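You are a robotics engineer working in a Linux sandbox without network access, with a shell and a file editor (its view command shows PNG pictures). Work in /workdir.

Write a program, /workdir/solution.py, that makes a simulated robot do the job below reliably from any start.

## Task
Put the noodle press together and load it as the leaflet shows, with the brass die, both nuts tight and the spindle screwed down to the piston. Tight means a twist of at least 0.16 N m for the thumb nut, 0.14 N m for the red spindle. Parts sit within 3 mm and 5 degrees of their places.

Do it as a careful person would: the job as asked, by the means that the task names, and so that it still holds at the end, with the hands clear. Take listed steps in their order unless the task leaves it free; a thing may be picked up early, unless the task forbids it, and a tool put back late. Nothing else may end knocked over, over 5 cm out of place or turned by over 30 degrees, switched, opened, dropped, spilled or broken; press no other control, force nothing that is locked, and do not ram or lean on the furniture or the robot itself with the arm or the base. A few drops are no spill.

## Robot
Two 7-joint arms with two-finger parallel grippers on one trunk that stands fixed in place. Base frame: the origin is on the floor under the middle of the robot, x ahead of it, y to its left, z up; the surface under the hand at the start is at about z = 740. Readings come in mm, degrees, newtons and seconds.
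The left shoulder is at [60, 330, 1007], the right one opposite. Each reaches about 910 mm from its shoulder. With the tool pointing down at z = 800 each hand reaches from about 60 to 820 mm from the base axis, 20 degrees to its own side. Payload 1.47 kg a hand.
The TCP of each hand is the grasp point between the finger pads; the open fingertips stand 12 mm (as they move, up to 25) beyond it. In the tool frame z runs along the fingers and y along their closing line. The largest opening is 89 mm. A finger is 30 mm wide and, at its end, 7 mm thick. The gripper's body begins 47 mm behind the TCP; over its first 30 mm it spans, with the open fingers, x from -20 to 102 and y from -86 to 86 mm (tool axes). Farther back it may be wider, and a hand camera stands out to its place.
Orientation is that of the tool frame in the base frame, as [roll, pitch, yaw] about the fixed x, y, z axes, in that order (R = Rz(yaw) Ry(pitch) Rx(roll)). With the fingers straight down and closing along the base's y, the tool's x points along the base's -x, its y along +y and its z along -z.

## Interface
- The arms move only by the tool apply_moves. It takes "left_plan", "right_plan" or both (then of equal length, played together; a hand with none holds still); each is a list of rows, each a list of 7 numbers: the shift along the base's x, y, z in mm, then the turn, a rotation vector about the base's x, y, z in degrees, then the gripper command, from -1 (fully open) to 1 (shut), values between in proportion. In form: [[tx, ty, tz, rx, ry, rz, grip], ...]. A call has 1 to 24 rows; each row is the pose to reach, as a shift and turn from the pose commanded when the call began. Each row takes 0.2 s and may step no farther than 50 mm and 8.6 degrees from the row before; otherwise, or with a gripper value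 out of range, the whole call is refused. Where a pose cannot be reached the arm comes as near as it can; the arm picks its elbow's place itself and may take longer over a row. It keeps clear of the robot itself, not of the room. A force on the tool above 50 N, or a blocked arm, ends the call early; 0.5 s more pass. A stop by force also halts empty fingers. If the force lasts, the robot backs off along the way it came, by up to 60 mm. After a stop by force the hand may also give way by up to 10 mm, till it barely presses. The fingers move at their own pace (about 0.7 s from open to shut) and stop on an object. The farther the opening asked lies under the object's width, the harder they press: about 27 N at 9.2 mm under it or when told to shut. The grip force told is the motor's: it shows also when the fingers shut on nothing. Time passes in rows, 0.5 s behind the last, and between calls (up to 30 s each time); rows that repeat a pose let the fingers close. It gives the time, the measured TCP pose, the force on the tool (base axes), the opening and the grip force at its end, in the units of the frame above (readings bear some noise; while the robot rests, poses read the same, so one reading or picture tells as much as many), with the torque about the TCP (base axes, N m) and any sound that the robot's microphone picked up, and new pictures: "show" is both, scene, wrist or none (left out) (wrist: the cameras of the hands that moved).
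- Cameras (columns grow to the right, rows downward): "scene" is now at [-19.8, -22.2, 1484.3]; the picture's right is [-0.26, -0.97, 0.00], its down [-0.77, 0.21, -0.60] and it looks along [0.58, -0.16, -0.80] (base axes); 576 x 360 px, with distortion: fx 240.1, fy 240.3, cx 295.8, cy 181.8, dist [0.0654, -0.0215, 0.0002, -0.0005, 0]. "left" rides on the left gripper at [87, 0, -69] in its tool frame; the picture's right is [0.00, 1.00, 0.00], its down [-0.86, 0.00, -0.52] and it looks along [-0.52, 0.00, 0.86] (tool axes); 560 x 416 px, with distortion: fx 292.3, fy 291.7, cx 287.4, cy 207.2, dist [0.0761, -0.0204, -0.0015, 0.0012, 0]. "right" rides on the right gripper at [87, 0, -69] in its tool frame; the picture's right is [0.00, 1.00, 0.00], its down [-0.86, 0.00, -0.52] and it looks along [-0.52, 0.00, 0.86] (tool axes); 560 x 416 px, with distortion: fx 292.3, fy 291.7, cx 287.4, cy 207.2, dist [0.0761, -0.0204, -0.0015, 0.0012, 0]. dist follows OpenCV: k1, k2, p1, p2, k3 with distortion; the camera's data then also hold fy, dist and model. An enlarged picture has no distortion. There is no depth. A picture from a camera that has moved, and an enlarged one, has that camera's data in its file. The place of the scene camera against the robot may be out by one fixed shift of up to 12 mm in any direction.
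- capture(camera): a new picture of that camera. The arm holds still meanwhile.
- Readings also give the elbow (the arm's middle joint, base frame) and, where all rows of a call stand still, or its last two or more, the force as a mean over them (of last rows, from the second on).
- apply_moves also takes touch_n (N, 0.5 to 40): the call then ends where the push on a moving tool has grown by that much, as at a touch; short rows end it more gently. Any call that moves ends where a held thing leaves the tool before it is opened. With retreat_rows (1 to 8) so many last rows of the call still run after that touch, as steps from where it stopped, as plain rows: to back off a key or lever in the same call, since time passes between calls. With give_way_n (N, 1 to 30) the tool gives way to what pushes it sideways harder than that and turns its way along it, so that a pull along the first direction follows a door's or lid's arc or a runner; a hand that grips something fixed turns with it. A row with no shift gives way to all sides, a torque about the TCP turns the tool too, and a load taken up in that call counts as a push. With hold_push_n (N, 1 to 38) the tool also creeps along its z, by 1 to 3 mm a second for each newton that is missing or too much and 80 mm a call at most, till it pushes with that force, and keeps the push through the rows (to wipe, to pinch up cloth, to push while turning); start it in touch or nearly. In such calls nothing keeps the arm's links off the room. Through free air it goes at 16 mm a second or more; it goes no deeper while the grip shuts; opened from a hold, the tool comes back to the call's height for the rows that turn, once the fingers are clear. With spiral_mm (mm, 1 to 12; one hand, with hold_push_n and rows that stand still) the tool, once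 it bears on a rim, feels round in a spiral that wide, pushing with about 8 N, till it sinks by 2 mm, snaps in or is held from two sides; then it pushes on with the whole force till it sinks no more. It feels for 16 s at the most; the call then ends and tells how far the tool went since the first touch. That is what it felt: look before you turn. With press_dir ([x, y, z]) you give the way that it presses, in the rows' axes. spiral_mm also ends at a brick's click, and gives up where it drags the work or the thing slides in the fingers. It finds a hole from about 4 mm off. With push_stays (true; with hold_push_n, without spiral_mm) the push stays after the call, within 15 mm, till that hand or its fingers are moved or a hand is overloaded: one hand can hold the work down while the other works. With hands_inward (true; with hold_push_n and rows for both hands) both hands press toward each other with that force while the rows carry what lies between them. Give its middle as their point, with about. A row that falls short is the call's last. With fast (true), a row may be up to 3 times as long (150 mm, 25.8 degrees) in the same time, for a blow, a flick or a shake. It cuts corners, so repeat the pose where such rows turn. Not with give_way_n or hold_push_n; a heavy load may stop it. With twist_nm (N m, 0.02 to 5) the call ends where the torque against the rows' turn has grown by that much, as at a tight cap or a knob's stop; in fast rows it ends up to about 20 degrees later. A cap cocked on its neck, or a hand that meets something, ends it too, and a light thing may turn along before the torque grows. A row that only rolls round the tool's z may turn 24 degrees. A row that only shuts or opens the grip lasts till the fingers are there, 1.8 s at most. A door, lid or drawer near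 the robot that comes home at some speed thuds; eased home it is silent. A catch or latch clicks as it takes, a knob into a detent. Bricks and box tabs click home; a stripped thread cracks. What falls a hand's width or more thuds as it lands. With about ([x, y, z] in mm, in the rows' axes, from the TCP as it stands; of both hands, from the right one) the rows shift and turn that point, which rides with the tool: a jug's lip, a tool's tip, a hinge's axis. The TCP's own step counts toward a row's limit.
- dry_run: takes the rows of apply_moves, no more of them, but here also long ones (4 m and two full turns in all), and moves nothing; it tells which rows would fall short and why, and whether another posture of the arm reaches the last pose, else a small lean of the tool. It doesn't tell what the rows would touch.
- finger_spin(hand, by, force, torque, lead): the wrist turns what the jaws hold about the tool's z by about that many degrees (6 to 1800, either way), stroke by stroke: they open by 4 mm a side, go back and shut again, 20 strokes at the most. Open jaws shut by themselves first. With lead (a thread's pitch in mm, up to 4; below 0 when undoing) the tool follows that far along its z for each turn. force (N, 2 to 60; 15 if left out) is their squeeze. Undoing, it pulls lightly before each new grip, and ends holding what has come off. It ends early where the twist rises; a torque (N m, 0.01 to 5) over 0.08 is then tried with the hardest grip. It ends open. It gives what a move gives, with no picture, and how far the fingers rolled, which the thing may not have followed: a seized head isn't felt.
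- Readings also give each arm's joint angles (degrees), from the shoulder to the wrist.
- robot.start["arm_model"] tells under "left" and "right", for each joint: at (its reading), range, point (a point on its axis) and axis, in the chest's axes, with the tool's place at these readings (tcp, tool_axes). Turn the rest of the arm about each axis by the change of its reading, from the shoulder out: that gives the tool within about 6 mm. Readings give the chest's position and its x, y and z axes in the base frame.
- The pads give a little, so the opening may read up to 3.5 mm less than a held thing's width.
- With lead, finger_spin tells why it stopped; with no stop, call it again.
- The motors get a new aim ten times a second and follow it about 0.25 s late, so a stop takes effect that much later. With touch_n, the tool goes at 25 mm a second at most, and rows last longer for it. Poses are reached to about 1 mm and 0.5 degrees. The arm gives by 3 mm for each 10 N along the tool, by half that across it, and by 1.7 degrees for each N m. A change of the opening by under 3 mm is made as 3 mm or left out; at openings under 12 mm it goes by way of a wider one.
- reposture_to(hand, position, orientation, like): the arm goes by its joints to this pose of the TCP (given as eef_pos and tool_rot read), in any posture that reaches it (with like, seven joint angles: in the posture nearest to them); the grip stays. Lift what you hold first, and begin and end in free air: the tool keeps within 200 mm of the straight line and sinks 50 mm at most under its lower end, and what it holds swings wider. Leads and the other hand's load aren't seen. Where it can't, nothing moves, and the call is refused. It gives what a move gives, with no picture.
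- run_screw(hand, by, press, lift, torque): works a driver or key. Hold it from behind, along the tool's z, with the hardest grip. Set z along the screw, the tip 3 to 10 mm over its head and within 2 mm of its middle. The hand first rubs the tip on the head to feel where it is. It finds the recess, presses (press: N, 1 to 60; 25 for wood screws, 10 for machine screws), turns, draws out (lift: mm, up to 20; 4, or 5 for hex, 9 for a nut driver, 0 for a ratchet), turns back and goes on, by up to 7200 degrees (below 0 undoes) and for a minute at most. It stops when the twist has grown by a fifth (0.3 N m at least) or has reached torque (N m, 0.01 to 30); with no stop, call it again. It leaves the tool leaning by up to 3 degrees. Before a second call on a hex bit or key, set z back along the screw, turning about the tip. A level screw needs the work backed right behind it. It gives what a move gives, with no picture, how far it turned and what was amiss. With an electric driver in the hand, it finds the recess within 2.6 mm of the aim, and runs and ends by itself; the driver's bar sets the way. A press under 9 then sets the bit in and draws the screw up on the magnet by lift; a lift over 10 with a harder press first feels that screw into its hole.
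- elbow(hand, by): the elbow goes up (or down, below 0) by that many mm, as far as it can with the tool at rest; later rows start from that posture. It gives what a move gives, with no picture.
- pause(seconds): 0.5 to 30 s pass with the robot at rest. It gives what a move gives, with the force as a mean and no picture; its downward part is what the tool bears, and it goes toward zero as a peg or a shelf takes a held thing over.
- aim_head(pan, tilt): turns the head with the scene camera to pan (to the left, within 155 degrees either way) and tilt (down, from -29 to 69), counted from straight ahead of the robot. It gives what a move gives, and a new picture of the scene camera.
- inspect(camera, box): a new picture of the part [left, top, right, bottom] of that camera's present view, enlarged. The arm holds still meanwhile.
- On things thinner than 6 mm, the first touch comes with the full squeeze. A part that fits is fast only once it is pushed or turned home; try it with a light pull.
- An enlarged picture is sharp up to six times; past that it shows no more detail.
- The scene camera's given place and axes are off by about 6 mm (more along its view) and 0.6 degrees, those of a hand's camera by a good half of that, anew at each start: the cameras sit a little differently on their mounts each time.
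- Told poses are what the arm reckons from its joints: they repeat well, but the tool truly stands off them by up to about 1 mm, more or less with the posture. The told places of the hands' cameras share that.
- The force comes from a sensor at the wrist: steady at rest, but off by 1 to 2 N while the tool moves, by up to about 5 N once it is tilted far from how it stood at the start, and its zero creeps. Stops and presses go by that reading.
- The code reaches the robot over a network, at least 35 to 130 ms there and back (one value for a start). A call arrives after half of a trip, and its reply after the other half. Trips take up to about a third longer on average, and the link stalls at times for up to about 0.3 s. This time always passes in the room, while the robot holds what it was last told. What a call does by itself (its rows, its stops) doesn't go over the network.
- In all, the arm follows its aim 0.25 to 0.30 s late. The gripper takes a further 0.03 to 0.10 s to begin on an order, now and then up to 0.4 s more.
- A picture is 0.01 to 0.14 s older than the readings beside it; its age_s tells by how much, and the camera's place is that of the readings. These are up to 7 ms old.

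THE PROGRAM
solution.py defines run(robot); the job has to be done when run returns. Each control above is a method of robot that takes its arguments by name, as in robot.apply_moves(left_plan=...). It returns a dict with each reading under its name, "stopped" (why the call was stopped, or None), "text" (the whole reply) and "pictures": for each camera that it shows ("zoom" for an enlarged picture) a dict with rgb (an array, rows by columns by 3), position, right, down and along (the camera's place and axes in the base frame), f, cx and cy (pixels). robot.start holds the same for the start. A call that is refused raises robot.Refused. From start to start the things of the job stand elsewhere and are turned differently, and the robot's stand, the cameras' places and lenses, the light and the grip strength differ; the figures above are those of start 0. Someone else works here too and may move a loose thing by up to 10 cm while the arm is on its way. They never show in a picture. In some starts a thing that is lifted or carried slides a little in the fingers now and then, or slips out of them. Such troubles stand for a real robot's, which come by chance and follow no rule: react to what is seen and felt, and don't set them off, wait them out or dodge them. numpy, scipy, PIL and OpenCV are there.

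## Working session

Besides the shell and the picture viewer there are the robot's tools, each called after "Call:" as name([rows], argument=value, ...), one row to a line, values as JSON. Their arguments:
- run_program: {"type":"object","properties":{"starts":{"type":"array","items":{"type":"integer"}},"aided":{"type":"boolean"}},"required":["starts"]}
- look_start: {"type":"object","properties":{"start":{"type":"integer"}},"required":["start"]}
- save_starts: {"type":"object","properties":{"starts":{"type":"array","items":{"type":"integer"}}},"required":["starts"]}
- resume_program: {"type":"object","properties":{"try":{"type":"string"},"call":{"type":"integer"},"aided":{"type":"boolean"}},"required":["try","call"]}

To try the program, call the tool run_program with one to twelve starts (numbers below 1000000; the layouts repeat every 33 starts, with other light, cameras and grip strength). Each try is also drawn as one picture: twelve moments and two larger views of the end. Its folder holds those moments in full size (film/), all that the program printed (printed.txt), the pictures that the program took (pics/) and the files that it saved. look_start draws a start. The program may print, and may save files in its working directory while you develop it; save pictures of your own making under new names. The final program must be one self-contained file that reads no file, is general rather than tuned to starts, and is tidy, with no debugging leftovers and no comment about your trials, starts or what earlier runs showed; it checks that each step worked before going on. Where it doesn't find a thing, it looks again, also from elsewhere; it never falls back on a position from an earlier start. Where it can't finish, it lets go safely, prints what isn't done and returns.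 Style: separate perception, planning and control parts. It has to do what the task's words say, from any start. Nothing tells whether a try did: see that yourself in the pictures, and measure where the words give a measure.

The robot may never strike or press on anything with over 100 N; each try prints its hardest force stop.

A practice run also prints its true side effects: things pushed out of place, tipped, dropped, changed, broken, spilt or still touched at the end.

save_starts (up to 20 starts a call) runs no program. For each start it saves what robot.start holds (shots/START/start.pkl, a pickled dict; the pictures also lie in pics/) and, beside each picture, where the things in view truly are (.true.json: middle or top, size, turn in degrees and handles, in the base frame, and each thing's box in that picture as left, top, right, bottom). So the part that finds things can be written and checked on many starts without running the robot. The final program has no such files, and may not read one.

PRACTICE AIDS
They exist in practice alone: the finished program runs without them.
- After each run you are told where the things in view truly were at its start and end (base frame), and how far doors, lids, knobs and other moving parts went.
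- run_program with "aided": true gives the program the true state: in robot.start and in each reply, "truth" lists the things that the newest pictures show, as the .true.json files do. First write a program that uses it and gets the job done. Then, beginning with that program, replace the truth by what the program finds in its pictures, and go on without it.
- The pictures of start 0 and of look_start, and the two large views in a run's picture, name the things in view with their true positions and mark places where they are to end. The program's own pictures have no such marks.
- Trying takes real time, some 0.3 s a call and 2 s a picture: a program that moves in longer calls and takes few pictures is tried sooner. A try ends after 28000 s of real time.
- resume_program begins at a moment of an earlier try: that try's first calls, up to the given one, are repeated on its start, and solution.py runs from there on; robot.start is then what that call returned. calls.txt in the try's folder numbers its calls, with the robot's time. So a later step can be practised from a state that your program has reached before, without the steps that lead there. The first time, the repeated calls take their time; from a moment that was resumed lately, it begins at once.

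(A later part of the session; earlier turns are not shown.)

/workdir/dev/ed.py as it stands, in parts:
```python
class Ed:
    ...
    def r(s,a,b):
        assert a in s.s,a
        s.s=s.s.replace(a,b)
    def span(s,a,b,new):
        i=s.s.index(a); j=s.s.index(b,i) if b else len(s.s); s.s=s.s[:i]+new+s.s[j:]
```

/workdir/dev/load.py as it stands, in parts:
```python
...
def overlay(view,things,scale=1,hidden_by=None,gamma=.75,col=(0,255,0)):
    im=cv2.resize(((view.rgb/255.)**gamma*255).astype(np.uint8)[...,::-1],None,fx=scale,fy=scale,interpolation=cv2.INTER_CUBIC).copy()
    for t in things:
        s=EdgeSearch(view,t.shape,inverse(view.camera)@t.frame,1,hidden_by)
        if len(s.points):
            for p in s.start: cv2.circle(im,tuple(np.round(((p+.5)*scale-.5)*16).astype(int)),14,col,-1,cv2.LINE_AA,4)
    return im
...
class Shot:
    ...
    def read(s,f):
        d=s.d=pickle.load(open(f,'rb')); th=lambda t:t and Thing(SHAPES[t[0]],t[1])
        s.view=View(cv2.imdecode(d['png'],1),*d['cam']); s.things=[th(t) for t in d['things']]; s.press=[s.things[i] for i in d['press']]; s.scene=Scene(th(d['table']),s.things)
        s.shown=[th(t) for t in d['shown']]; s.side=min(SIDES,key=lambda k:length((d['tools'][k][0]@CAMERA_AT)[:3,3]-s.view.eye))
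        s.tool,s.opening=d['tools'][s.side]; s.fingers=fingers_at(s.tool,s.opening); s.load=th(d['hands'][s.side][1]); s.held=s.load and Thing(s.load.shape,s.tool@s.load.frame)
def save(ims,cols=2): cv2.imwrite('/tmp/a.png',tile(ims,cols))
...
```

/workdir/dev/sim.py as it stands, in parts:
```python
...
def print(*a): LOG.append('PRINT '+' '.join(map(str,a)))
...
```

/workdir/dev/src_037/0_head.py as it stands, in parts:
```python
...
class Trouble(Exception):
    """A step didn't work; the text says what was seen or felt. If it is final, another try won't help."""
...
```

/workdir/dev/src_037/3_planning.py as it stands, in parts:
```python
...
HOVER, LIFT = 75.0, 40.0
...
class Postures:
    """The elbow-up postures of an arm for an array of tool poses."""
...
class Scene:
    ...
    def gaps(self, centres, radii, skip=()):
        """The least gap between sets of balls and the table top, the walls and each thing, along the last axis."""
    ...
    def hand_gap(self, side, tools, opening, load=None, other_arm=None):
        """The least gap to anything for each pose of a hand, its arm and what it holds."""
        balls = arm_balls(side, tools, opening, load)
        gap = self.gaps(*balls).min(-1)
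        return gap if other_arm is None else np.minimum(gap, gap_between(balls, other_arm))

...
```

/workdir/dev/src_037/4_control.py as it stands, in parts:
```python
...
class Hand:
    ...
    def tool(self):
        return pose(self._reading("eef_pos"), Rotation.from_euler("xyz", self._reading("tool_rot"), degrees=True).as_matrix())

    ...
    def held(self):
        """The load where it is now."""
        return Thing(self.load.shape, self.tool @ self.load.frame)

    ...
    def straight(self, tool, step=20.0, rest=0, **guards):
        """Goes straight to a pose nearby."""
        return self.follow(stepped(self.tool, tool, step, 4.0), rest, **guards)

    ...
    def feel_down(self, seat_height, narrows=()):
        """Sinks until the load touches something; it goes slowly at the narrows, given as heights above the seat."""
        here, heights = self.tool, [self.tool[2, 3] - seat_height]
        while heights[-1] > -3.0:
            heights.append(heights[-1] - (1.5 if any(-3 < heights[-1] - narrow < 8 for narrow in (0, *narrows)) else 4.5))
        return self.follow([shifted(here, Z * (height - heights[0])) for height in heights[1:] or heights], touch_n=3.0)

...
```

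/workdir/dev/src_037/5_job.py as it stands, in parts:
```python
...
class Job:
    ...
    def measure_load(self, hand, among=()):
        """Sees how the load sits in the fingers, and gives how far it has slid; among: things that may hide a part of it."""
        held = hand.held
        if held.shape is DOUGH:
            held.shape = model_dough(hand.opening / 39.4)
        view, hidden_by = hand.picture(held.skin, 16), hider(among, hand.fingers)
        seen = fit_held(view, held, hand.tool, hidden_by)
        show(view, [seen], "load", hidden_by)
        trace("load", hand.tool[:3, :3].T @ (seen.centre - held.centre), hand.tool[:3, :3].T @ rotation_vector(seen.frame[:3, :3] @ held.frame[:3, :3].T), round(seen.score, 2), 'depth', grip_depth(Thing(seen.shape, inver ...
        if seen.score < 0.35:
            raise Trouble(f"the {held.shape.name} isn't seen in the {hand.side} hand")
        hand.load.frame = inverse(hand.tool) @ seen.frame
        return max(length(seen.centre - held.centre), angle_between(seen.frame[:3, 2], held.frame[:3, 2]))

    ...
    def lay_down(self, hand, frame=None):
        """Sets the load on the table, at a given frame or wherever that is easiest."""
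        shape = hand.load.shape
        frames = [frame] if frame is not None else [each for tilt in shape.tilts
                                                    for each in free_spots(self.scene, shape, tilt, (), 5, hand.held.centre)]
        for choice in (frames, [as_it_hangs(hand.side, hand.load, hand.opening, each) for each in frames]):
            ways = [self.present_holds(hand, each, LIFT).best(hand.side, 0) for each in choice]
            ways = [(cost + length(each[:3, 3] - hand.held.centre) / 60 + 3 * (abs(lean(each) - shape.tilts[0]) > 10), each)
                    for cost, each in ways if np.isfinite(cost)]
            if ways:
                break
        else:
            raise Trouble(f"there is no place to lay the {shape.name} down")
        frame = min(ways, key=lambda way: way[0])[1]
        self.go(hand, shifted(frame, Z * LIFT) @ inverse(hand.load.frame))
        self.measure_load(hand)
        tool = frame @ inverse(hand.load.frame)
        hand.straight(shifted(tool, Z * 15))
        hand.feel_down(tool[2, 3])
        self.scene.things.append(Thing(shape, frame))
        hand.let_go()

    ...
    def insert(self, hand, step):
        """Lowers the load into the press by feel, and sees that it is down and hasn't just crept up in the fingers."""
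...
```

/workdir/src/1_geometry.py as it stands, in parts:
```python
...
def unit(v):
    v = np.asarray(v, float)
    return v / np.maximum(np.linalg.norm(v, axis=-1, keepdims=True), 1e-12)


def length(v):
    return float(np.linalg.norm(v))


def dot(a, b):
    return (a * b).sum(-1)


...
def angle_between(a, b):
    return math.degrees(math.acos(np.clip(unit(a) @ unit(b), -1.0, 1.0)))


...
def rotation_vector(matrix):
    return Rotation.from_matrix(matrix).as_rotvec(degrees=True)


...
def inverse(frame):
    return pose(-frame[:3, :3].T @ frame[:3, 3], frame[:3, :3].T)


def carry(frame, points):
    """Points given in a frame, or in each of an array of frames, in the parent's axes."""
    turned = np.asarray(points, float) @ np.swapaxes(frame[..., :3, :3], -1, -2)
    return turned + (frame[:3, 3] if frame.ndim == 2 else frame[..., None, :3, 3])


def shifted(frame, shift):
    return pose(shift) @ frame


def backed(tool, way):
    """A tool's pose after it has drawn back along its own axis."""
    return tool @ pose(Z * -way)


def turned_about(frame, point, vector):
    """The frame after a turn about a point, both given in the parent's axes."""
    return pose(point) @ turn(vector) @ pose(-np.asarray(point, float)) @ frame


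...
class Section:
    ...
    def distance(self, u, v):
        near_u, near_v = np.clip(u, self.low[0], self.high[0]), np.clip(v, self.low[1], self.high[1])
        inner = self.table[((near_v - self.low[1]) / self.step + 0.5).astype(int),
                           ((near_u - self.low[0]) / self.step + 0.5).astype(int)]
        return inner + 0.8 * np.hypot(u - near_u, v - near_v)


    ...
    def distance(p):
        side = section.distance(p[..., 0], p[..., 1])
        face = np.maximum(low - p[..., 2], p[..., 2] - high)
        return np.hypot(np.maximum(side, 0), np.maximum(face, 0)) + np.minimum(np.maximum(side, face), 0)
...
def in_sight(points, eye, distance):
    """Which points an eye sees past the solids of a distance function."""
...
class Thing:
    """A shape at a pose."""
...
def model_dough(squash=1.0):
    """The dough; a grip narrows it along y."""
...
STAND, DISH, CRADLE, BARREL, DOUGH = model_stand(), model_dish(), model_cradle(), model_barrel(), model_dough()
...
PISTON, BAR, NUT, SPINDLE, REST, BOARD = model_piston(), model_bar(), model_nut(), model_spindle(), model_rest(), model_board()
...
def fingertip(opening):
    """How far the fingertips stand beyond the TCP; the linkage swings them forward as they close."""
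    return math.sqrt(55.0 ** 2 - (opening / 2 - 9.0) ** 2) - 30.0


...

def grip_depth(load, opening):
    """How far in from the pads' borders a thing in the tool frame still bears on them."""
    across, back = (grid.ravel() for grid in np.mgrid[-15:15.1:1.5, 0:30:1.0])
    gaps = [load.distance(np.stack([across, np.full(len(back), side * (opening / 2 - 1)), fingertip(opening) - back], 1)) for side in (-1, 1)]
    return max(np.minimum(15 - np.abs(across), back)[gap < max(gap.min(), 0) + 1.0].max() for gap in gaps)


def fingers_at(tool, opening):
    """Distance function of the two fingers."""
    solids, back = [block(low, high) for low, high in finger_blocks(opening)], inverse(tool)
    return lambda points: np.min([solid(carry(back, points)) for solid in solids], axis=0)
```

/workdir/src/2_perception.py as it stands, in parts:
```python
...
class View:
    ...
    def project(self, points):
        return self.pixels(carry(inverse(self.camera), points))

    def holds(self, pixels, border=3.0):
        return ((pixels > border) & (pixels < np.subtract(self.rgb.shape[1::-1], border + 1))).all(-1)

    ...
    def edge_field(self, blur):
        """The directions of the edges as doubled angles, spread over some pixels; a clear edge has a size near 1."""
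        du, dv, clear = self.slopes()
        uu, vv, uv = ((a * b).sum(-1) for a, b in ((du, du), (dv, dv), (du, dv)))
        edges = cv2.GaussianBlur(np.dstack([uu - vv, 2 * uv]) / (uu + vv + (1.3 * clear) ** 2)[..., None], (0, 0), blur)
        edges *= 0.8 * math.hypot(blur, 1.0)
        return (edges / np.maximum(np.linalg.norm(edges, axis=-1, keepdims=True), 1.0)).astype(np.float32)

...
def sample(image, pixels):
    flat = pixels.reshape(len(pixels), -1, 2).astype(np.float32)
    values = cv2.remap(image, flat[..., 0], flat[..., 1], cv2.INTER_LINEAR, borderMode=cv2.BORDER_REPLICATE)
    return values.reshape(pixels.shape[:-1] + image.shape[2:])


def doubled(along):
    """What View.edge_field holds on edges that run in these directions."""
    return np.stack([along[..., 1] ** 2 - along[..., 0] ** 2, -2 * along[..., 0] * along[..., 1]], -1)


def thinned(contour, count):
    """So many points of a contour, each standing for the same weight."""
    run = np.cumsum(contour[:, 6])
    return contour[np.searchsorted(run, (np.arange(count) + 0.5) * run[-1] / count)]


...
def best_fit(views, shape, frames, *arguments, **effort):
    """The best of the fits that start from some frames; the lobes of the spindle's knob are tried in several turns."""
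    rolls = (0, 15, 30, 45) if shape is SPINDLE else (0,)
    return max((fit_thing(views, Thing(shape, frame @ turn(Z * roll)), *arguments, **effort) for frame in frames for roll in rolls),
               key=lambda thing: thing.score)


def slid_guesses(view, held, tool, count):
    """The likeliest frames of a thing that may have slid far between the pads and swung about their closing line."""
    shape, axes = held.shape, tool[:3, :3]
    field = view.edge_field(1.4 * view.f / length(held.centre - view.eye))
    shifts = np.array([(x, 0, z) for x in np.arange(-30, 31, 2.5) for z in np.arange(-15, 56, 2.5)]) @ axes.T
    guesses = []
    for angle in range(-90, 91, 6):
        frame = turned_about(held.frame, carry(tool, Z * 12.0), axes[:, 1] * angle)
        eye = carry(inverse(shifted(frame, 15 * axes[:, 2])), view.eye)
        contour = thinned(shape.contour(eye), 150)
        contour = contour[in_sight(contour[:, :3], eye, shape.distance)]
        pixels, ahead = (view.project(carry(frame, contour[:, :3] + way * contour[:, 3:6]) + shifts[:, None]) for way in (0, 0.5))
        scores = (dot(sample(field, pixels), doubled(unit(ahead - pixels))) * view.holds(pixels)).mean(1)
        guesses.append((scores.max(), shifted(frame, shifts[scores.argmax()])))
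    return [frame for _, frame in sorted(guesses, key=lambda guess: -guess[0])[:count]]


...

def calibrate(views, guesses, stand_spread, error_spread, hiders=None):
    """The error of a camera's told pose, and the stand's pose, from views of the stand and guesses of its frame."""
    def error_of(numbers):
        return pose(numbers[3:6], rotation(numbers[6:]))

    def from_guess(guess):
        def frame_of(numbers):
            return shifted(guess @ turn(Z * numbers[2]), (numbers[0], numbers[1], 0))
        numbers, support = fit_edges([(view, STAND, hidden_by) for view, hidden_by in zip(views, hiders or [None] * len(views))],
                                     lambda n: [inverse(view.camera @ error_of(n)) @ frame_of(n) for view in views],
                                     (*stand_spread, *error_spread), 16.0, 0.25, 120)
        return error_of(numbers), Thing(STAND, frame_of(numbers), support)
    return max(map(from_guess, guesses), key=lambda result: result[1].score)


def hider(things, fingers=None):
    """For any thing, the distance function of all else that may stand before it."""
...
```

View /tmp/a.png

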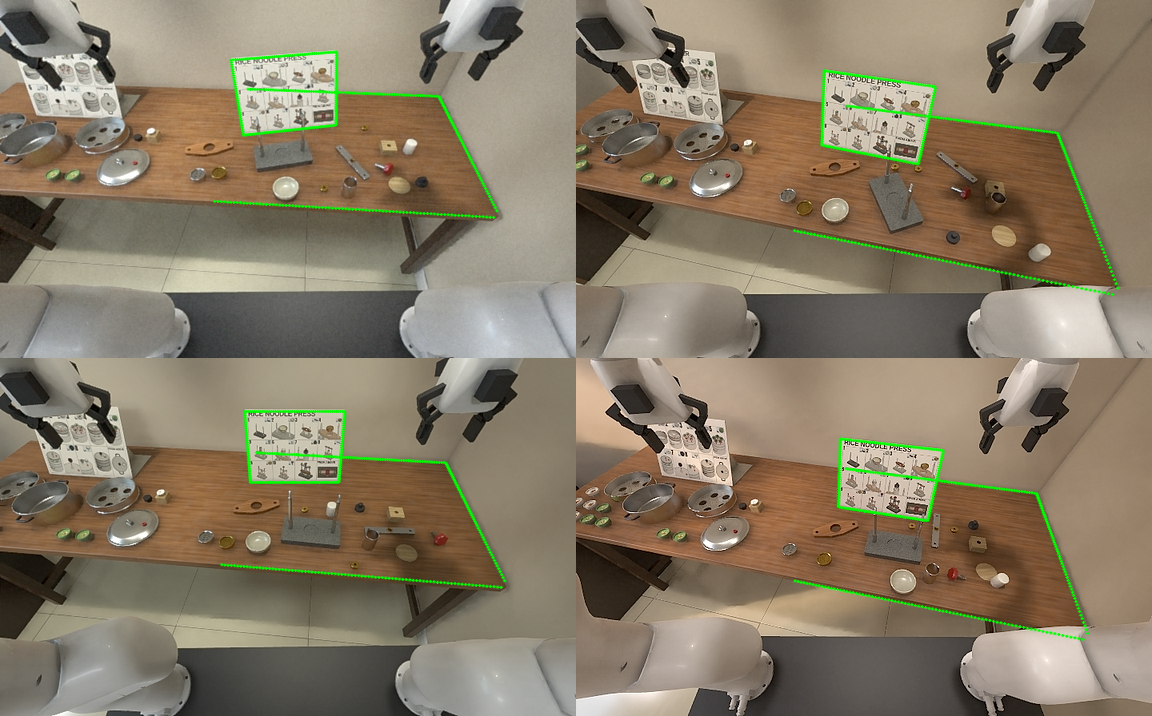

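```bash
cd /workdir; export OMP_NUM_THREADS=1; python3 - <<'E'
import sys; sys.path.insert(0,'dev')
from ed import Ed
with Ed('src/3_planning.py') as e:
    e.r('''Postures(side, backed(tools[live], HOVER)).strain(0.5 + slack)], axis=0)''','''Postures(side, backed(tools[live], HOVER)).strain(min(0.5 + slack, 1.0))], axis=0)''')
    e.r('''    """How far a hand can turn clockwise about an upright axis."""
    tools = np.array([turned_about(tool, centre, Z * -angle) for angle in range(10, 181, 10)])
    free = np.isfinite(Postures(side, tools).strain()) & (scene.hand_gap(side, tools, opening) > 2.0)
    return 10.0 * np.cumprod(free).sum()
''','''    """How far a hand can turn clockwise about an upright axis, and still draw back from there."""
    tools = np.array([turned_about(tool, centre, Z * -angle) for angle in range(10, 181, 10)])
    strain = Postures(side, tools).strain() + Postures(side, backed(tools, HOVER / 2)).strain(0.5)
    return 10.0 * np.cumprod(np.isfinite(strain) & (scene.hand_gap(side, tools, opening) > 2.0)).sum()


def plan_retreat(side, tool):
    """The pose to which a hand draws back along its axis; it stays short of where the arm would be stretched out."""
    tools = np.array([backed(tool, way) for way in np.linspace(HOVER, HOVER / 2, 9)])
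    reach = Postures(side, tools).reach
    return tools[np.maximum(reach, FARTHEST + 3.0).argmin()]
''')
    e.r('HOVER, LIFT = 75.0, 40.0\n','FARTHEST = 638.0  # from the shoulder to the wrist, with the elbow still bent\nHOVER, LIFT = 75.0, 40.0\n')
    e.r('(self.reach, 590, 638, 5)','(self.reach, 590, FARTHEST, 5)')
    e.r('''    """Some cheap poses that are turned far against each other."""
''','''    """Some cheap poses that are turned far against each other."""
    if not len(tools):
        raise Trouble("there is no free place to look from")
''')
with Ed('src/4_control.py') as e:
    e.r('''        self.straight(backed(self.tool, HOVER), 15, rest=1)''','''        self.straight(plan_retreat(self.side, self.tool), 15, rest=1)''')
E
grep -h "first turn" runs/037_*/log.txt | awk '{print $5}' | sort -n | uniq -c | tr '\n' ';'; echo; grep -v " J \| err \|creep\|pull\|stroke \|first turn\|suspect" runs/037_start13/log.txt | awk -F'[[ ]' '$2>=140' | cut -c1-170 | head -120
```

```text
      1 20;      2 25;      8 30;      2 35;      3 37;      9 40;      4 42;      3 43;     78 45;
[141 273s] lower left -0.62
[142 273s] load [-0.27 -0.39  0.13] [0.21 0.01 0.  ] 0.82 depth 14.00
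[142 273s] inserted -0.72
[145 277s] press [ 0.31  1.53 -1.03] 0.90 0.53
[146 277s] placed dish [0.31 0.09 0.39] 0.30 0.85
[146 277s] == step 1
[146 277s] plans cradle [('Carry', (5.0), 'left', (0, -5, 180))]
[150 288s] look cradle (([-3.56, -0.92,  1.21]), 0.64, 1.69, 0.34, 0.0)
[155 295s] closed cradle 17.90 27.9 push [-0.3  0.2  0.1]
[157 297s] load [-0.14  0.46 -0.15] [ 0.36 -0.27 -0.27] 0.56 depth 11.00
[157 297s] lookout cradle [ 0. 80. 50.] [0.   0.71]
[159 303s] load [ 0.2  -0.4  -0.04] [0.19 0.09 1.02] 0.52 depth 11.00
[160 303s] press [-0.11 -1.52  0.52] 0.22 0.46
[166 311s]    dip 0.60 [-0.29  0.1   0.2 ] [-0.02 -0.05  0.01]
[167 314s] lower left 111.98
[168 315s]    ease 111.90 [-0.39 -0.1   3.  ] [ 0.06 -0.22 -0.01]
[169 316s]    ease 111.80 [-1.2  0.9  6.4] [ 0.19 -0.1  -0.01]
[170 317s]    ease 111.80 [-1.  -0.3  7.6] [ 0.17 -0.05 -0.01]
[171 318s]    ease 111.70 [-0.1  0.9  8.8] [ 0.24 -0.03 -0.06]
[173 319s] load [-0.03  0.18 -0.08] [0.21 0.53 0.08] 0.59 depth 11.00
[173 319s] inserted 111.54
[174 328s] STOP apply_moves stopped in row 2 (left hand): it sank and bears again, or is held from two sides; the commanded pose is now the measured one
[174 328s]    spiral -7.80
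[176 329s] load [ 0.14 -0.14 -1.98] [ 1.16  1.18 -0.2 ] 0.57 depth 12.00
[177 331s] lower left 105.87
[178 332s]    ease 105.90 [-0.38  0.38  3.38] [ 0.09 -0.01 -0.02]
[179 333s]    ease 105.80 [-1.08  1.08  6.48] [ 0.17  0.04 -0.02]
[180 334s]    ease 105.80 [-1.38  1.58  8.08] [ 0.24  0.07 -0.03]
[181 335s]    ease 105.30 [-0.5  -0.02  7.78] [ 0.22 -0.24 -0.08]
[182 336s]    ease 104.90 [-0.8  -0.22  7.88] [ 0.22 -0.43  0.2 ]
[183 337s]    ease 104.90 [-0.7  -0.02  8.08] [ 0.19 -0.41  0.04]
[184 339s]    ease 104.90 [-0.4   0.48  9.88] [ 0.21 -0.12 -0.23]
[185 340s]    ease 104.90 [-0.6   0.08  9.88] [ 0.21 -0.13  0.19]
[187 341s] load [-0.26 -0.04  0.22] [ 0.56  0.   -0.28] 0.59 depth 11.00
[187 341s] inserted 104.71
[194 351s] PRINT setback: the cradle has caught on one side
[194 351s] == step 1
[199 356s] load [0.04 0.46 0.47] [-0.16 -0.05  0.2 ] 0.61 depth 11.00
[199 356s] lookout cradle [55. 55.  0.] [0.   0.63]
[201 360s] load [-0.14 -0.17 -0.1 ] [-0.11  0.08  0.14] 0.61 depth 11.00
[202 360s] press [-0.55 -1.13 -0.05] -0.46 0.47
[208 368s]    dip -0.10 [-0.2  0.1 -0.1] [-0.02 -0.04  0.  ]
[209 371s] lower left 111.53
[210 372s]    ease 109.70 [-1.6 -0.2  0.6] [-0.02 -0.   -0.06]
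[211 373s]    ease 106.60 [-0.7  0.  -0.8] [-0.03 -0.01 -0.09]
[214 381s] lower left 0.93
[215 382s]    ease 0.50 [0.69 0.2  2.5 ] [ 0.09 -0.27 -0.01]
[217 383s] load [ 0.44  0.29 -0.01] [-0.11 -0.3  -0.04] 0.64 depth 11.00
[217 383s] inserted 0.78
[220 387s] press [-0.57  0.12  0.03] -0.12 0.52
[221 387s] placed cradle [ 0.26 -0.26 -0.04] 0.84 0.60
[221 387s] == step 2
[221 387s] plans brass die [('Carry', (4.4), 'left', (0, 0, 0))]
[223 393s] look brass die (([-1.65, -1.64,  0.36]), 0.81, 2.31, 0.79, 0.0)
[228 401s] closed brass die 56.80 27.6 push [-0.1 -0.2 -0.1]
[230 403s] load [ 0.07 -0.13  0.27] [ 0.01 -0.27  0.  ] 0.78 depth 8.00
[233 410s] load [-0.16  0.43  0.12] [0.1  0.04 0.  ] 0.70 depth 8.00
[234 410s] press [ 0.28  0.38 -0.14] 0.24 0.48
[238 417s] lower left 0.08
[239 417s] load [ 0.15 -0.32 -0.65] [-0.05 -0.37 -0.  ] 0.64 depth 9.00
[239 417s] inserted 0.73
[242 421s] press [-0.03 -0.39 -0.21] 0.02 0.48
[243 421s] placed brass die [ 0.37 -0.54  1.06] 0.28 0.81
[243 421s] == step 3
[243 421s] plans barrel [('Carry', (1.6), 'right', (0, 0, 0))]
[247 432s] look barrel (([ 0.42, -0.03,  0.64]), 0.84, 2.05, 0.61, 0.0)
[252 440s] closed barrel 48.10 27.8 push [0.1 0.2 0.2]
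[254 442s] load [0.05 0.54 0.1 ] [0.06 0.31 0.  ] 0.86 depth 15.00
[256 447s] load [ 0.08 -0.02 -0.42] [-0.09 -0.07  0.  ] 0.85 depth 15.00
[257 447s] press [ 1.07  0.71 -0.29] -0.87 0.52
[261 454s] lower left 1.68
[262 455s]    ease 1.60 [ 0.79 -0.3   3.6 ] [-0.02 -0.21  0.01]
[263 456s]    ease 1.50 [-1.71 -1.2   8.  ] [-0.1  -0.15 -0.02]
[264 457s]    ease 1.50 [-2.11 -0.3   9.6 ] [-0.08 -0.13 -0.02]
[265 458s]    ease 1.50 [0.29 0.2  8.8 ] [-0.08 -0.1   0.01]
[267 459s] load [-0.21 -0.23  0.48] [-0.08  0.36  0.  ] 0.86 depth 15.00
[267 459s] inserted 1.11
[270 464s] press [ 0.14 -0.15  0.64] 0.12 0.46
[271 464s] placed barrel [-0.59 -0.38  0.48] 0.25 0.88
[271 464s] == step 4
[271 464s] plans dough [('Carry', (3.7), 'right', (0, 5, 180))]
[273 469s] look dough (([ 1.28, -0.26,  0.21]), 0.78, 1.54, 0.23, 11.6)
[278 477s] closed dough 35.20 1.8 push [0.3 0.2 0.5]
[280 478s] load [-0.05  0.13 -0.84] [-0.09 -0.32  0.11] 0.70 depth 13.00
[282 485s] load [ 0.44  0.29 -0.03] [-0.04  0.33  0.16] 0.76 depth 13.00
[283 485s] press [ 0.38  0.36 -0.38] 0.16 0.49
[287 494s] lower left 0.79
[288 494s] load [ 0.94 -0.35  0.02] [0.18 0.98 0.09] 0.61 depth 13.00
[288 494s] inserted 0.85
[291 498s] press [-0.02 -0.11  0.36] -0.08 0.50
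[292 498s] placed dough [-1.45  1.44  0.36] 0.39 0.90
[292 498s] == step 5
[292 498s] plans piston [('Carry', (3.1), 'right', (0, 0, 0))]
[294 504s] look piston (([0.4 , 0.29, 0.1 ]), 0.79, 2.19, 0.61, 0.0)
[299 512s] closed piston 17.70 27.7 push [ 0.1 -0.2  0.2]
[301 513s] load [-0.67  0.95 -0.1 ] [-0.07  0.5   0.  ] 0.85 depth 13.00
[303 520s] load [ 0.06 -0.04  0.17] [ 0.21  0.21 -0.  ] 0.79 depth 13.00
[304 520s] press [-0.23  0.31 -0.28] -0.00 0.46
[308 527s] lower left -0.75
[309 527s] load [ 0.72  0.47 -0.41] [ 0.11  1.24 -0.  ] 0.60 depth 13.00
[309 527s] inserted -0.34
[312 531s] press [-0.09  0.17 -0.45] 0.10 0.45
[313 531s] placed piston [0.15 0.66 0.89] 0.56 0.84
[313 531s] == step 6
[313 531s] plans cross bar [('Carry', (3.5), 'right', (0, 0, 0))]
[315 536s] look cross bar (([ 2.48, -0.15, -0.25]), 0.63, 1.77, 0.52, 0.0)
[320 544s] closed cross bar 28.10 27.8 push [-0.21  0.   -0.1 ]
[322 546s] load [20.51 -0.   54.14] [-0.32 63.97  0.2 ] 0.51 depth 0.00
[324 553s] load [-28.06  -1.4   52.14] [ 0.73 -3.81 -0.67] 0.59 depth 0.00
[328 560s] PRINT setback: the cross bar slid in the fingers and is taken anew
[328 560s] == step 6
[328 560s] plans cross bar [('Carry', (10.1), 'right', (0, -45, 180))]
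[330 562s] look cross bar None
[332 562s] PRINT setback: the cross bar lies differently than seen before
[332 562s] == step 6
[332 562s] plans cross bar [('Carry', (3.5), 'right', (0, 0, 180))]
[334 569s] look cross bar (([-0.6 ,  0.51, -0.12]), 0.64, 1.83, 0.56, 0.0)
[339 577s] closed cross bar 28.10 28.1 push [-0.4  0.1 -0.2]
[341 578s] load [-0.29  0.55 -0.36] [-0.03  0.37  0.2 ] 0.71 depth 13.00
[341 578s] lookout cross bar [  0. -80.  25.] [0.12 1.  ]
```

```bash
cd /workdir; cat dev/at.py | head -20; python3 dev/at.py 037_start13:315,322,324,330,331,332; sed -n '320,328p' runs/037_start13/calls.txt | cut -c1-220; grep -v " J \| err \|creep\|pull\|stroke \|first turn" runs/037_start13/log.txt | awk -F'[[ ]' '$2<140' | cut -c1-150 | grep -v "== step\|found" | head -70
```

```text
"""usage: at.py RUN:call ... -> sheet of the pictures shown at these calls"""
import sys,glob,cv2,pickle
sys.path.insert(0,'/workdir/dev'); from rect import tile
ims=[]
for a in sys.argv[1:]:
    run,calls=a.split(':'); calls=[int(c) for c in calls.split(',')]
    for f in sorted(glob.glob('/workdir/runs/%s/v*.pkl'%run)):
        if pickle.load(open(f,'rb'))['calls'] in calls: ims.append(cv2.imread(f[:-3]+'jpg'))
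n=len(ims); cols=2 if n<=4 else 3 if n<=9 else 4 if n<=16 else 5
w=min(560,1700//cols); ims=[cv2.resize(i,(w,int(i.shape[0]*w/i.shape[1])),interpolation=cv2.INTER_AREA) for i in ims]
cv2.imwrite('/tmp/a.png',tile(ims,cols)); print(n)
6
320 544.4 s apply_moves
321 546.1 s apply_moves
322 546.1 s inspect
323 552.7 s apply_moves
324 552.8 s inspect
325 554.6 s apply_moves
326 556.9 s apply_moves
327 558.1 s apply_moves
328 560.2 s apply_moves
[17 38s] calibrated left [ 0.68 -5.01 -1.31] [-0.13 -0.13 -0.4 ] 0.51 [438.15 -93.69 740.  ] 6.65
[28 70s] calibrated right [ 2.52  0.02 -0.84] [-0.21 -0.6   0.29] 0.52 [439.29 -91.91 740.  ] 6.14
[37 81s] head [-0.86 -2.23 12.53] [-0.51  0.5  -0.4 ] [0.62, 0.62, 0.62]
[45 81s]    suspect [564.92  89.58 748.52] 0.23 1.11 None
[46 81s]    suspect [429.65 -39.35 783.04] 0.29 0.99 (90, 0.3, 1.17, 0.01)
[49 121s]    suspect [ 473.44 -108.05  783.09] 0.32 1.30 (90, 0.47, 1.65, 0.08)
[50 121s]    suspect [539.52  97.61 748.59] 0.25 1.10 None
[51 121s]    suspect [563.13 177.65 763.24] 0.31 0.85 (90, 0.31, 1.02, 0.14)
[54 131s] look up there thumb nut [ 2.31 -0.77 -2.35] 0.13
[54 131s] look thumb nut (([16.09, 14.07, -0.  ]), 0.41, 1.19, 0.0, 90.0)
[56 131s]    suspect [518.96 -86.11 782.88] 0.58 1.29 None
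[59 134s]    suspect [295.9   -0.6  754.95] 0.44 1.57 (90, 0.49, 1.84, 0.05)
[60 134s]    suspect [344.97 -76.19 782.97] 0.40 1.41 None
[64 145s] look thumb nut None
[70 154s]    suspect [488.91 -83.42 782.93] 0.50 1.42 (90, 0.45, 1.63, 0.03)
[74 164s] look up there thumb nut [ 0.17  1.34 -0.67] 0.15
[74 164s] look thumb nut None
[79 172s]    suspect [339.98 -74.51 782.99] 0.35 1.18 (90, 0.47, 1.49, 0.0)
[80 172s]    suspect [538.34 218.84 769.29] 0.35 1.13 (90, 0.33, 1.08, 0.11)
[83 181s] look up there thumb nut [-2.77  2.06  0.19] 0.20
[83 181s] look thumb nut None
[89 191s]    suspect [467.79 -39.8  783.05] 0.37 1.46 None
[92 194s]    suspect [ 689.57 -311.22  748.3 ] 0.67 1.97 (0, 0.78, 2.33, 0.77)
[92 194s] plans dish [('Carry', (2.3), 'left', (0, 5, 0))]
[95 205s] look dish (([-1.41, -1.93,  0.02]), 0.85, 2.28, 0.61, 0.0)
[100 212s] closed dish 7.10 27.9 push [ 0.1  0.3 -0. ]
[102 214s] load [-2.42 -0.13  2.15] [-0.94 -1.12  0.05] 0.61 depth 12.00
[105 221s] load [-1.35  0.92  0.83] [ 0.17 -0.3  -0.01] 0.63 depth 12.00
[106 221s] press [-1.3  -1.86  0.46] 0.60 0.46
[110 227s] lower left 0.17
[111 227s] load [-0.32  0.19  0.71] [-0.05 -0.22  0.01] 0.66 depth 11.00
[111 227s] inserted -0.52
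[114 231s] press [ 0.05  0.14 -0.4 ] 0.10 0.45
[115 231s] placed dish [2.64 2.47 1.5 ] 4.65 0.82
[119 240s] press [1.6  1.19 0.48] -0.53 0.44
[120 240s] placed dish [2.56 1.95 1.65] 5.03 0.90
[124 249s] press [-0.31  0.84 -0.32] -0.48 0.39
[125 249s] placed dish [2.5  2.69 1.45] 5.25 0.81
[125 249s] PRINT setback: the dish doesn't sit in its place
[125 249s] plans dish [('Carry', (2.3), 'right', (0, 0, 0))]
[127 255s] look up there dish [-0.6  -0.58  0.02] 0.84
[132 262s] closed dish 7.10 28.0 push [ 0.  -1.3  0.1]
[134 264s] load [-0.94 -0.21  0.4 ] [-1.01  0.12  0.  ] 0.76 depth 14.00
[136 267s] load [ 0.4   0.57 -0.45] [0.08 0.06 0.01] 0.78 depth 14.00
[137 267s] press [-0.74 -0.94  0.14] 0.19 0.44
```

View /tmp/a.png

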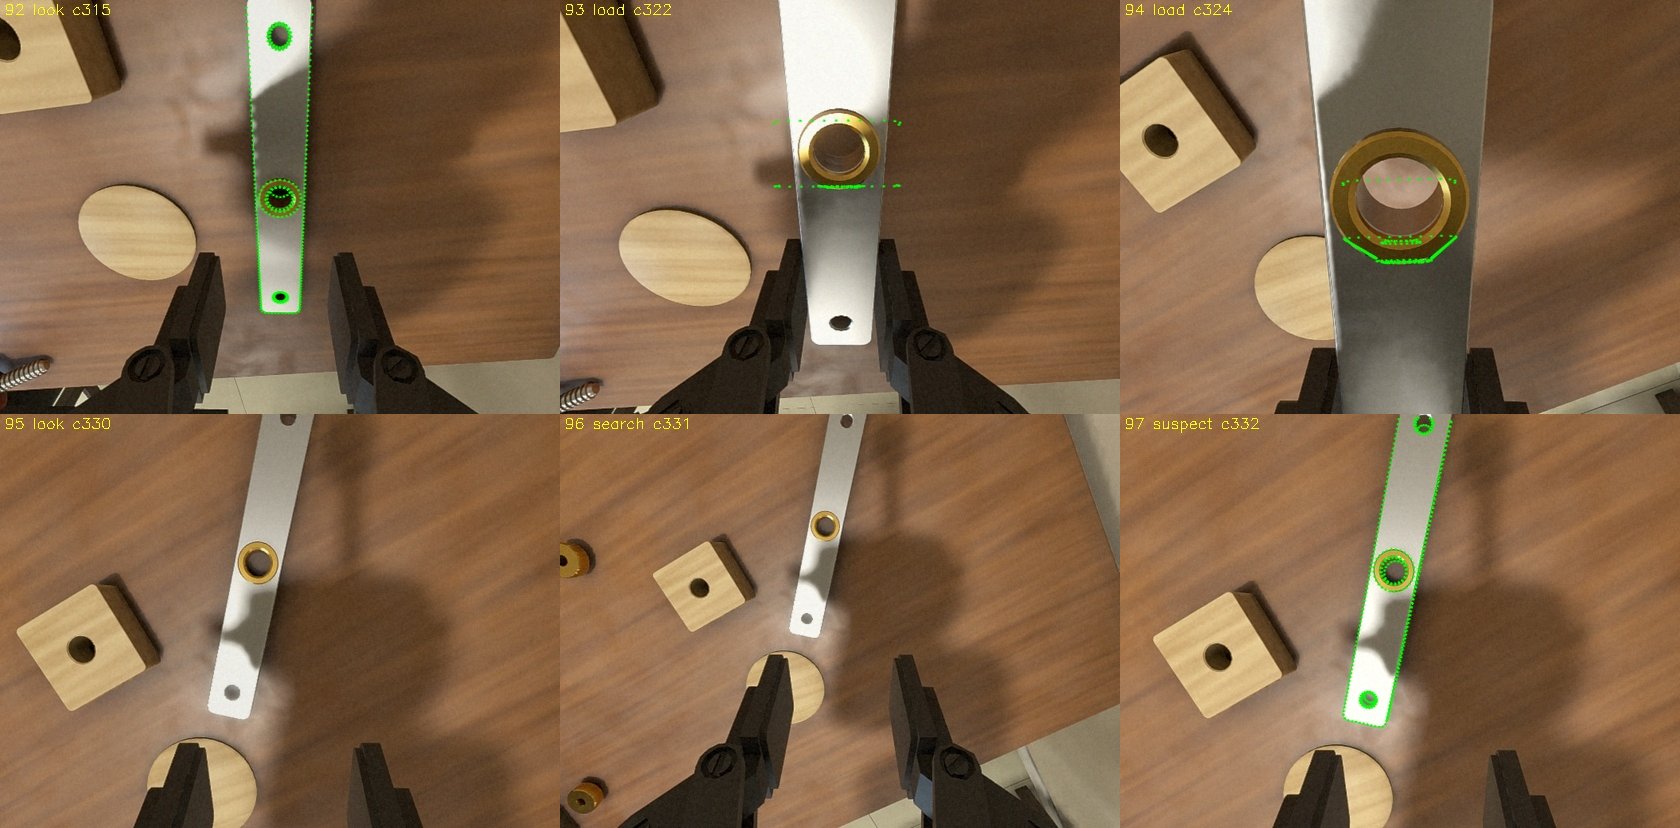

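```bash
cd /workdir; export OMP_NUM_THREADS=1; cat > /tmp/t.py <<'E'
exec(open('/workdir/dev/load.py').read())
s=Shot('037_start13',93); hb=hider([],s.fingers); v=s.view
spread=(2.5, 0.8, 3, 1.2, 4, 1.2)
near=best_fit([v],BAR,[s.held.frame],spread,hb,s.tool[:3,:3],reach=9.0)
print(near.score,s.tool[:3,:3].T@(near.centre-s.held.centre),rotation_vector(near.frame[:3,:3]@s.held.frame[:3,:3].T))
for g in slid_guesses(v,s.held,s.tool,4): print((inverse(s.tool)@g)[:3,3],angle_between(g[:3,2],s.held.frame[:3,2]))
save([overlay(v,[s.held],hidden_by=s.fingers),overlay(v,[near],hidden_by=s.fingers)])
E
python3 /tmp/t.py; cat dev/g12.py | head -30
```

```text
0.27046266198158264 [ 2.16 -0.24  0.86] [ 0.45 -1.74 -0.29]
[22.96  0.13 75.58] 59.99909311551198
[-8.02  0.13 49.65] 53.999199652300305
[32.14  0.13 39.55] 5.999917679245493
[47.36  0.13 65.39] 77.99872801833695
exec(open('/workdir/dev/load.py').read())
out=collections.defaultdict(list)
for f in sorted(glob.glob('/workdir/runs/%s_*/v*_look.pkl'%sys.argv[1])):
    s=Shot.__new__(Shot); s.read(f)
    if s.shown and s.shown[0].shape is BAR and s.shown[0].lies_on_table:
        t=s.shown[0]; sc=Scene(s.scene.table,[x for x in s.things if x.shape is not BAR])
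        F=search(s.view,BAR,around(t.centre,22),sc,BAR.tilts,1,s.fingers)
        out[f[14:26]].append(' '.join('%d:%.2f'%(round(lean(x.frame)),x.trust+x.rank) for x in F[:2]))
for k,v in out.items(): print(k,' | '.join(v))
```

View /tmp/a.png

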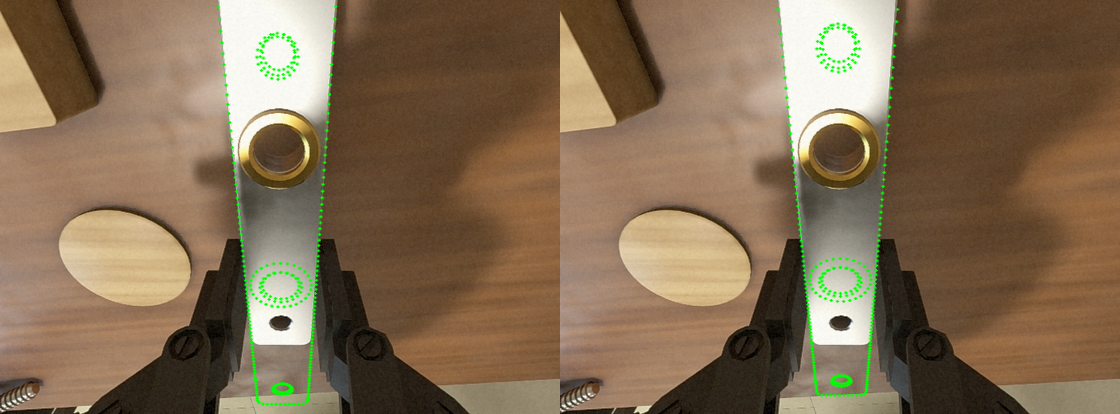

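```bash
cd /workdir; export OMP_NUM_THREADS=1; python3 - <<'E'
import sys; sys.path.insert(0,'dev')
from ed import Ed
with Ed('src/1_geometry.py') as e:
    e.span('def grip_depth(load, opening):','def fingers_at(','''def pad_points(opening, spacing):
    """A grid of points just before each of the two pads."""
    return np.array([[(x, side * (opening / 2 - 1), fingertip(opening) - back) for x in np.arange(-15, 15.1, 1.5 * spacing)
                      for back in np.arange(0, 30, spacing)] for side in (-1, 1)])


def grip_depth(load, opening):
    """How far in from the pads' borders a thing in the tool frame still bears on them."""
    pads = pad_points(opening, 1.0)
    depths = np.minimum(15 - np.abs(pads[0, :, 0]), fingertip(opening) - pads[0, :, 2])
    return max(depths[gaps < max(gaps.min(), 0) + 1.0].max() for gaps in load.distance(pads))


''')
with Ed('src/2_perception.py') as e:
    e.span('def slid_guesses(','def calibrate(','''def slid_guesses(view, held, tool, opening, count):
    """The likeliest frames of a thing that may have slid far between the pads and swung about their closing line."""
    shape, axes, pads = held.shape, tool[:3, :3], carry(tool, pad_points(opening, 5.0))
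    field = view.edge_field(1.4 * view.f / length(held.centre - view.eye))
    sideways = np.arange(-75, 76, 2.5) if shape in (CRADLE, BAR) else np.arange(-30, 31, 2.5)
    all_shifts = np.array([(x, 0, z) for x in sideways for z in np.arange(-15, 56, 2.5)]) @ axes.T
    guesses = [(0.0, held.frame)]
    for angle in range(-90, 91, 6):
        frame = turned_about(held.frame, carry(tool, Z * 12.0), axes[:, 1] * angle)
        shifts = all_shifts[Thing(shape, frame).distance(pads[0] - all_shifts[:, None]).min(1) < 4.0]
        if len(shifts):
            eye = carry(inverse(shifted(frame, 10 * axes[:, 2])), view.eye)
            contour = thinned(shape.contour(eye), 150)
            contour = contour[in_sight(contour[:, :3], eye, shape.distance)]
            facing = np.linalg.norm(np.cross(contour[:, 3:6], unit(contour[:, :3] - eye)), axis=1)
            pixels, ahead = (view.project(carry(frame, contour[:, :3] + way * contour[:, 3:6]) + shifts[:, None]) for way in (0, 0.5))
            scores = (dot(sample(field, pixels), doubled(unit(ahead - pixels))) * view.holds(pixels) * np.minimum(2 * facing, 1)).mean(1)
            guesses.append((scores.max(), shifted(frame, shifts[scores.argmax()])))
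    return [frame for _, frame in sorted(guesses, key=lambda guess: -guess[0])[:count]]


def fit_held(view, held, tool, opening, hidden_by):
    """Refines the pose of a thing between the pads; it stays near the one known unless another fits clearly better."""
    spread = (2.5, 1.5, 3, 4, 5, 4) if held.shape is SPINDLE else (2.5, 0.8, 3, 1.2, 4, 1.2)
    near, far = (best_fit([view], held.shape, frames, spread, hidden_by, tool[:3, :3], reach=9.0)
                 for frames in ([held.frame], slid_guesses(view, held, tool, opening, 2)))
    return far if far.score > near.score + 0.1 else near


''')
with Ed('src/5_job.py') as e:
    e.r('fit_held(view, held, hand.tool, hidden_by)','fit_held(view, held, hand.tool, hand.opening, hidden_by)')
    e.r('''        hand.feel_down(tool[2, 3])
        self.scene.things.append(Thing(shape, frame))''','''        doubt = 0.0 if shape is DOUGH else 60.0
        hand.feel_down(tool[2, 3] - doubt, (doubt,))
        self.scene.things.append(Thing(shape, frame))''')
E
grep -n "def span" -A6 dev/ed.py; grep -c "def calibrate(\|def fingers_at" src/*.py
cat > dev/g14.py <<'E'
"""fit_held regression: all load pictures in which the thing had moved, and a sample of the others"""
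exec(open('/workdir/dev/load.py').read())
fs=[f for r in sys.argv[2:] for f in sorted(glob.glob('/workdir/runs/%s_*/v*_load.pkl'%r))]; n=0; t0=time.time()
for i,f in enumerate(fs):
    d=pickle.load(open(f,'rb'))
    s=Shot.__new__(Shot); s.read(f)
    if s.held is None: continue
    old=s.shown[0]; mv=max(length(old.centre-s.held.centre),angle_between(old.frame[:3,2],s.held.frame[:3,2]))
    if mv<4 and i%int(sys.argv[1]): continue
    held=s.held
    if held.shape is DOUGH: held.shape=model_dough(s.opening/39.4)
    near_press=length((held.centre-s.press[0].centre)[:2])<100
    new=fit_held(s.view,held,s.tool,s.opening,hider(s.press if near_press else [],s.fingers)); n+=1
    df=max(length(old.centre-new.centre),angle_between(old.frame[:3,2],new.frame[:3,2]))
    if df>2: print(f[14:-9],held.shape.name,'old moved %.0f new moved %.0f diff %.0f score %.2f'%(mv,length(new.centre-held.centre),df,new.score))
print(n,'fits',(time.time()-t0)/n)
E
(python3 dev/g14.py 8 037 > /tmp/o1 & python3 dev/g14.py 8 034 027 > /tmp/o2; wait); cat /tmp/o1 /tmp/o2; python3 dev/at.py 037_start13:106,137,160,202,234,283
```

```text
9:    def span(s,a,b,new):
10-        i=s.s.index(a); j=s.s.index(b,i) if b else len(s.s); s.s=s.s[:i]+new+s.s[j:]
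src/0_head.py:0
src/1_geometry.py:1
src/2_perception.py:1
src/3_planning.py:0
src/4_control.py:0
src/5_job.py:0
037_start13/v093 cross bar old moved 64 new moved 54 diff 64 score 0.73
037_start13/v094 cross bar old moved 59 new moved 0 diff 59 score 0.48
50 fits 0.626007399559021
105 fits 0.6984343483334496
6
```

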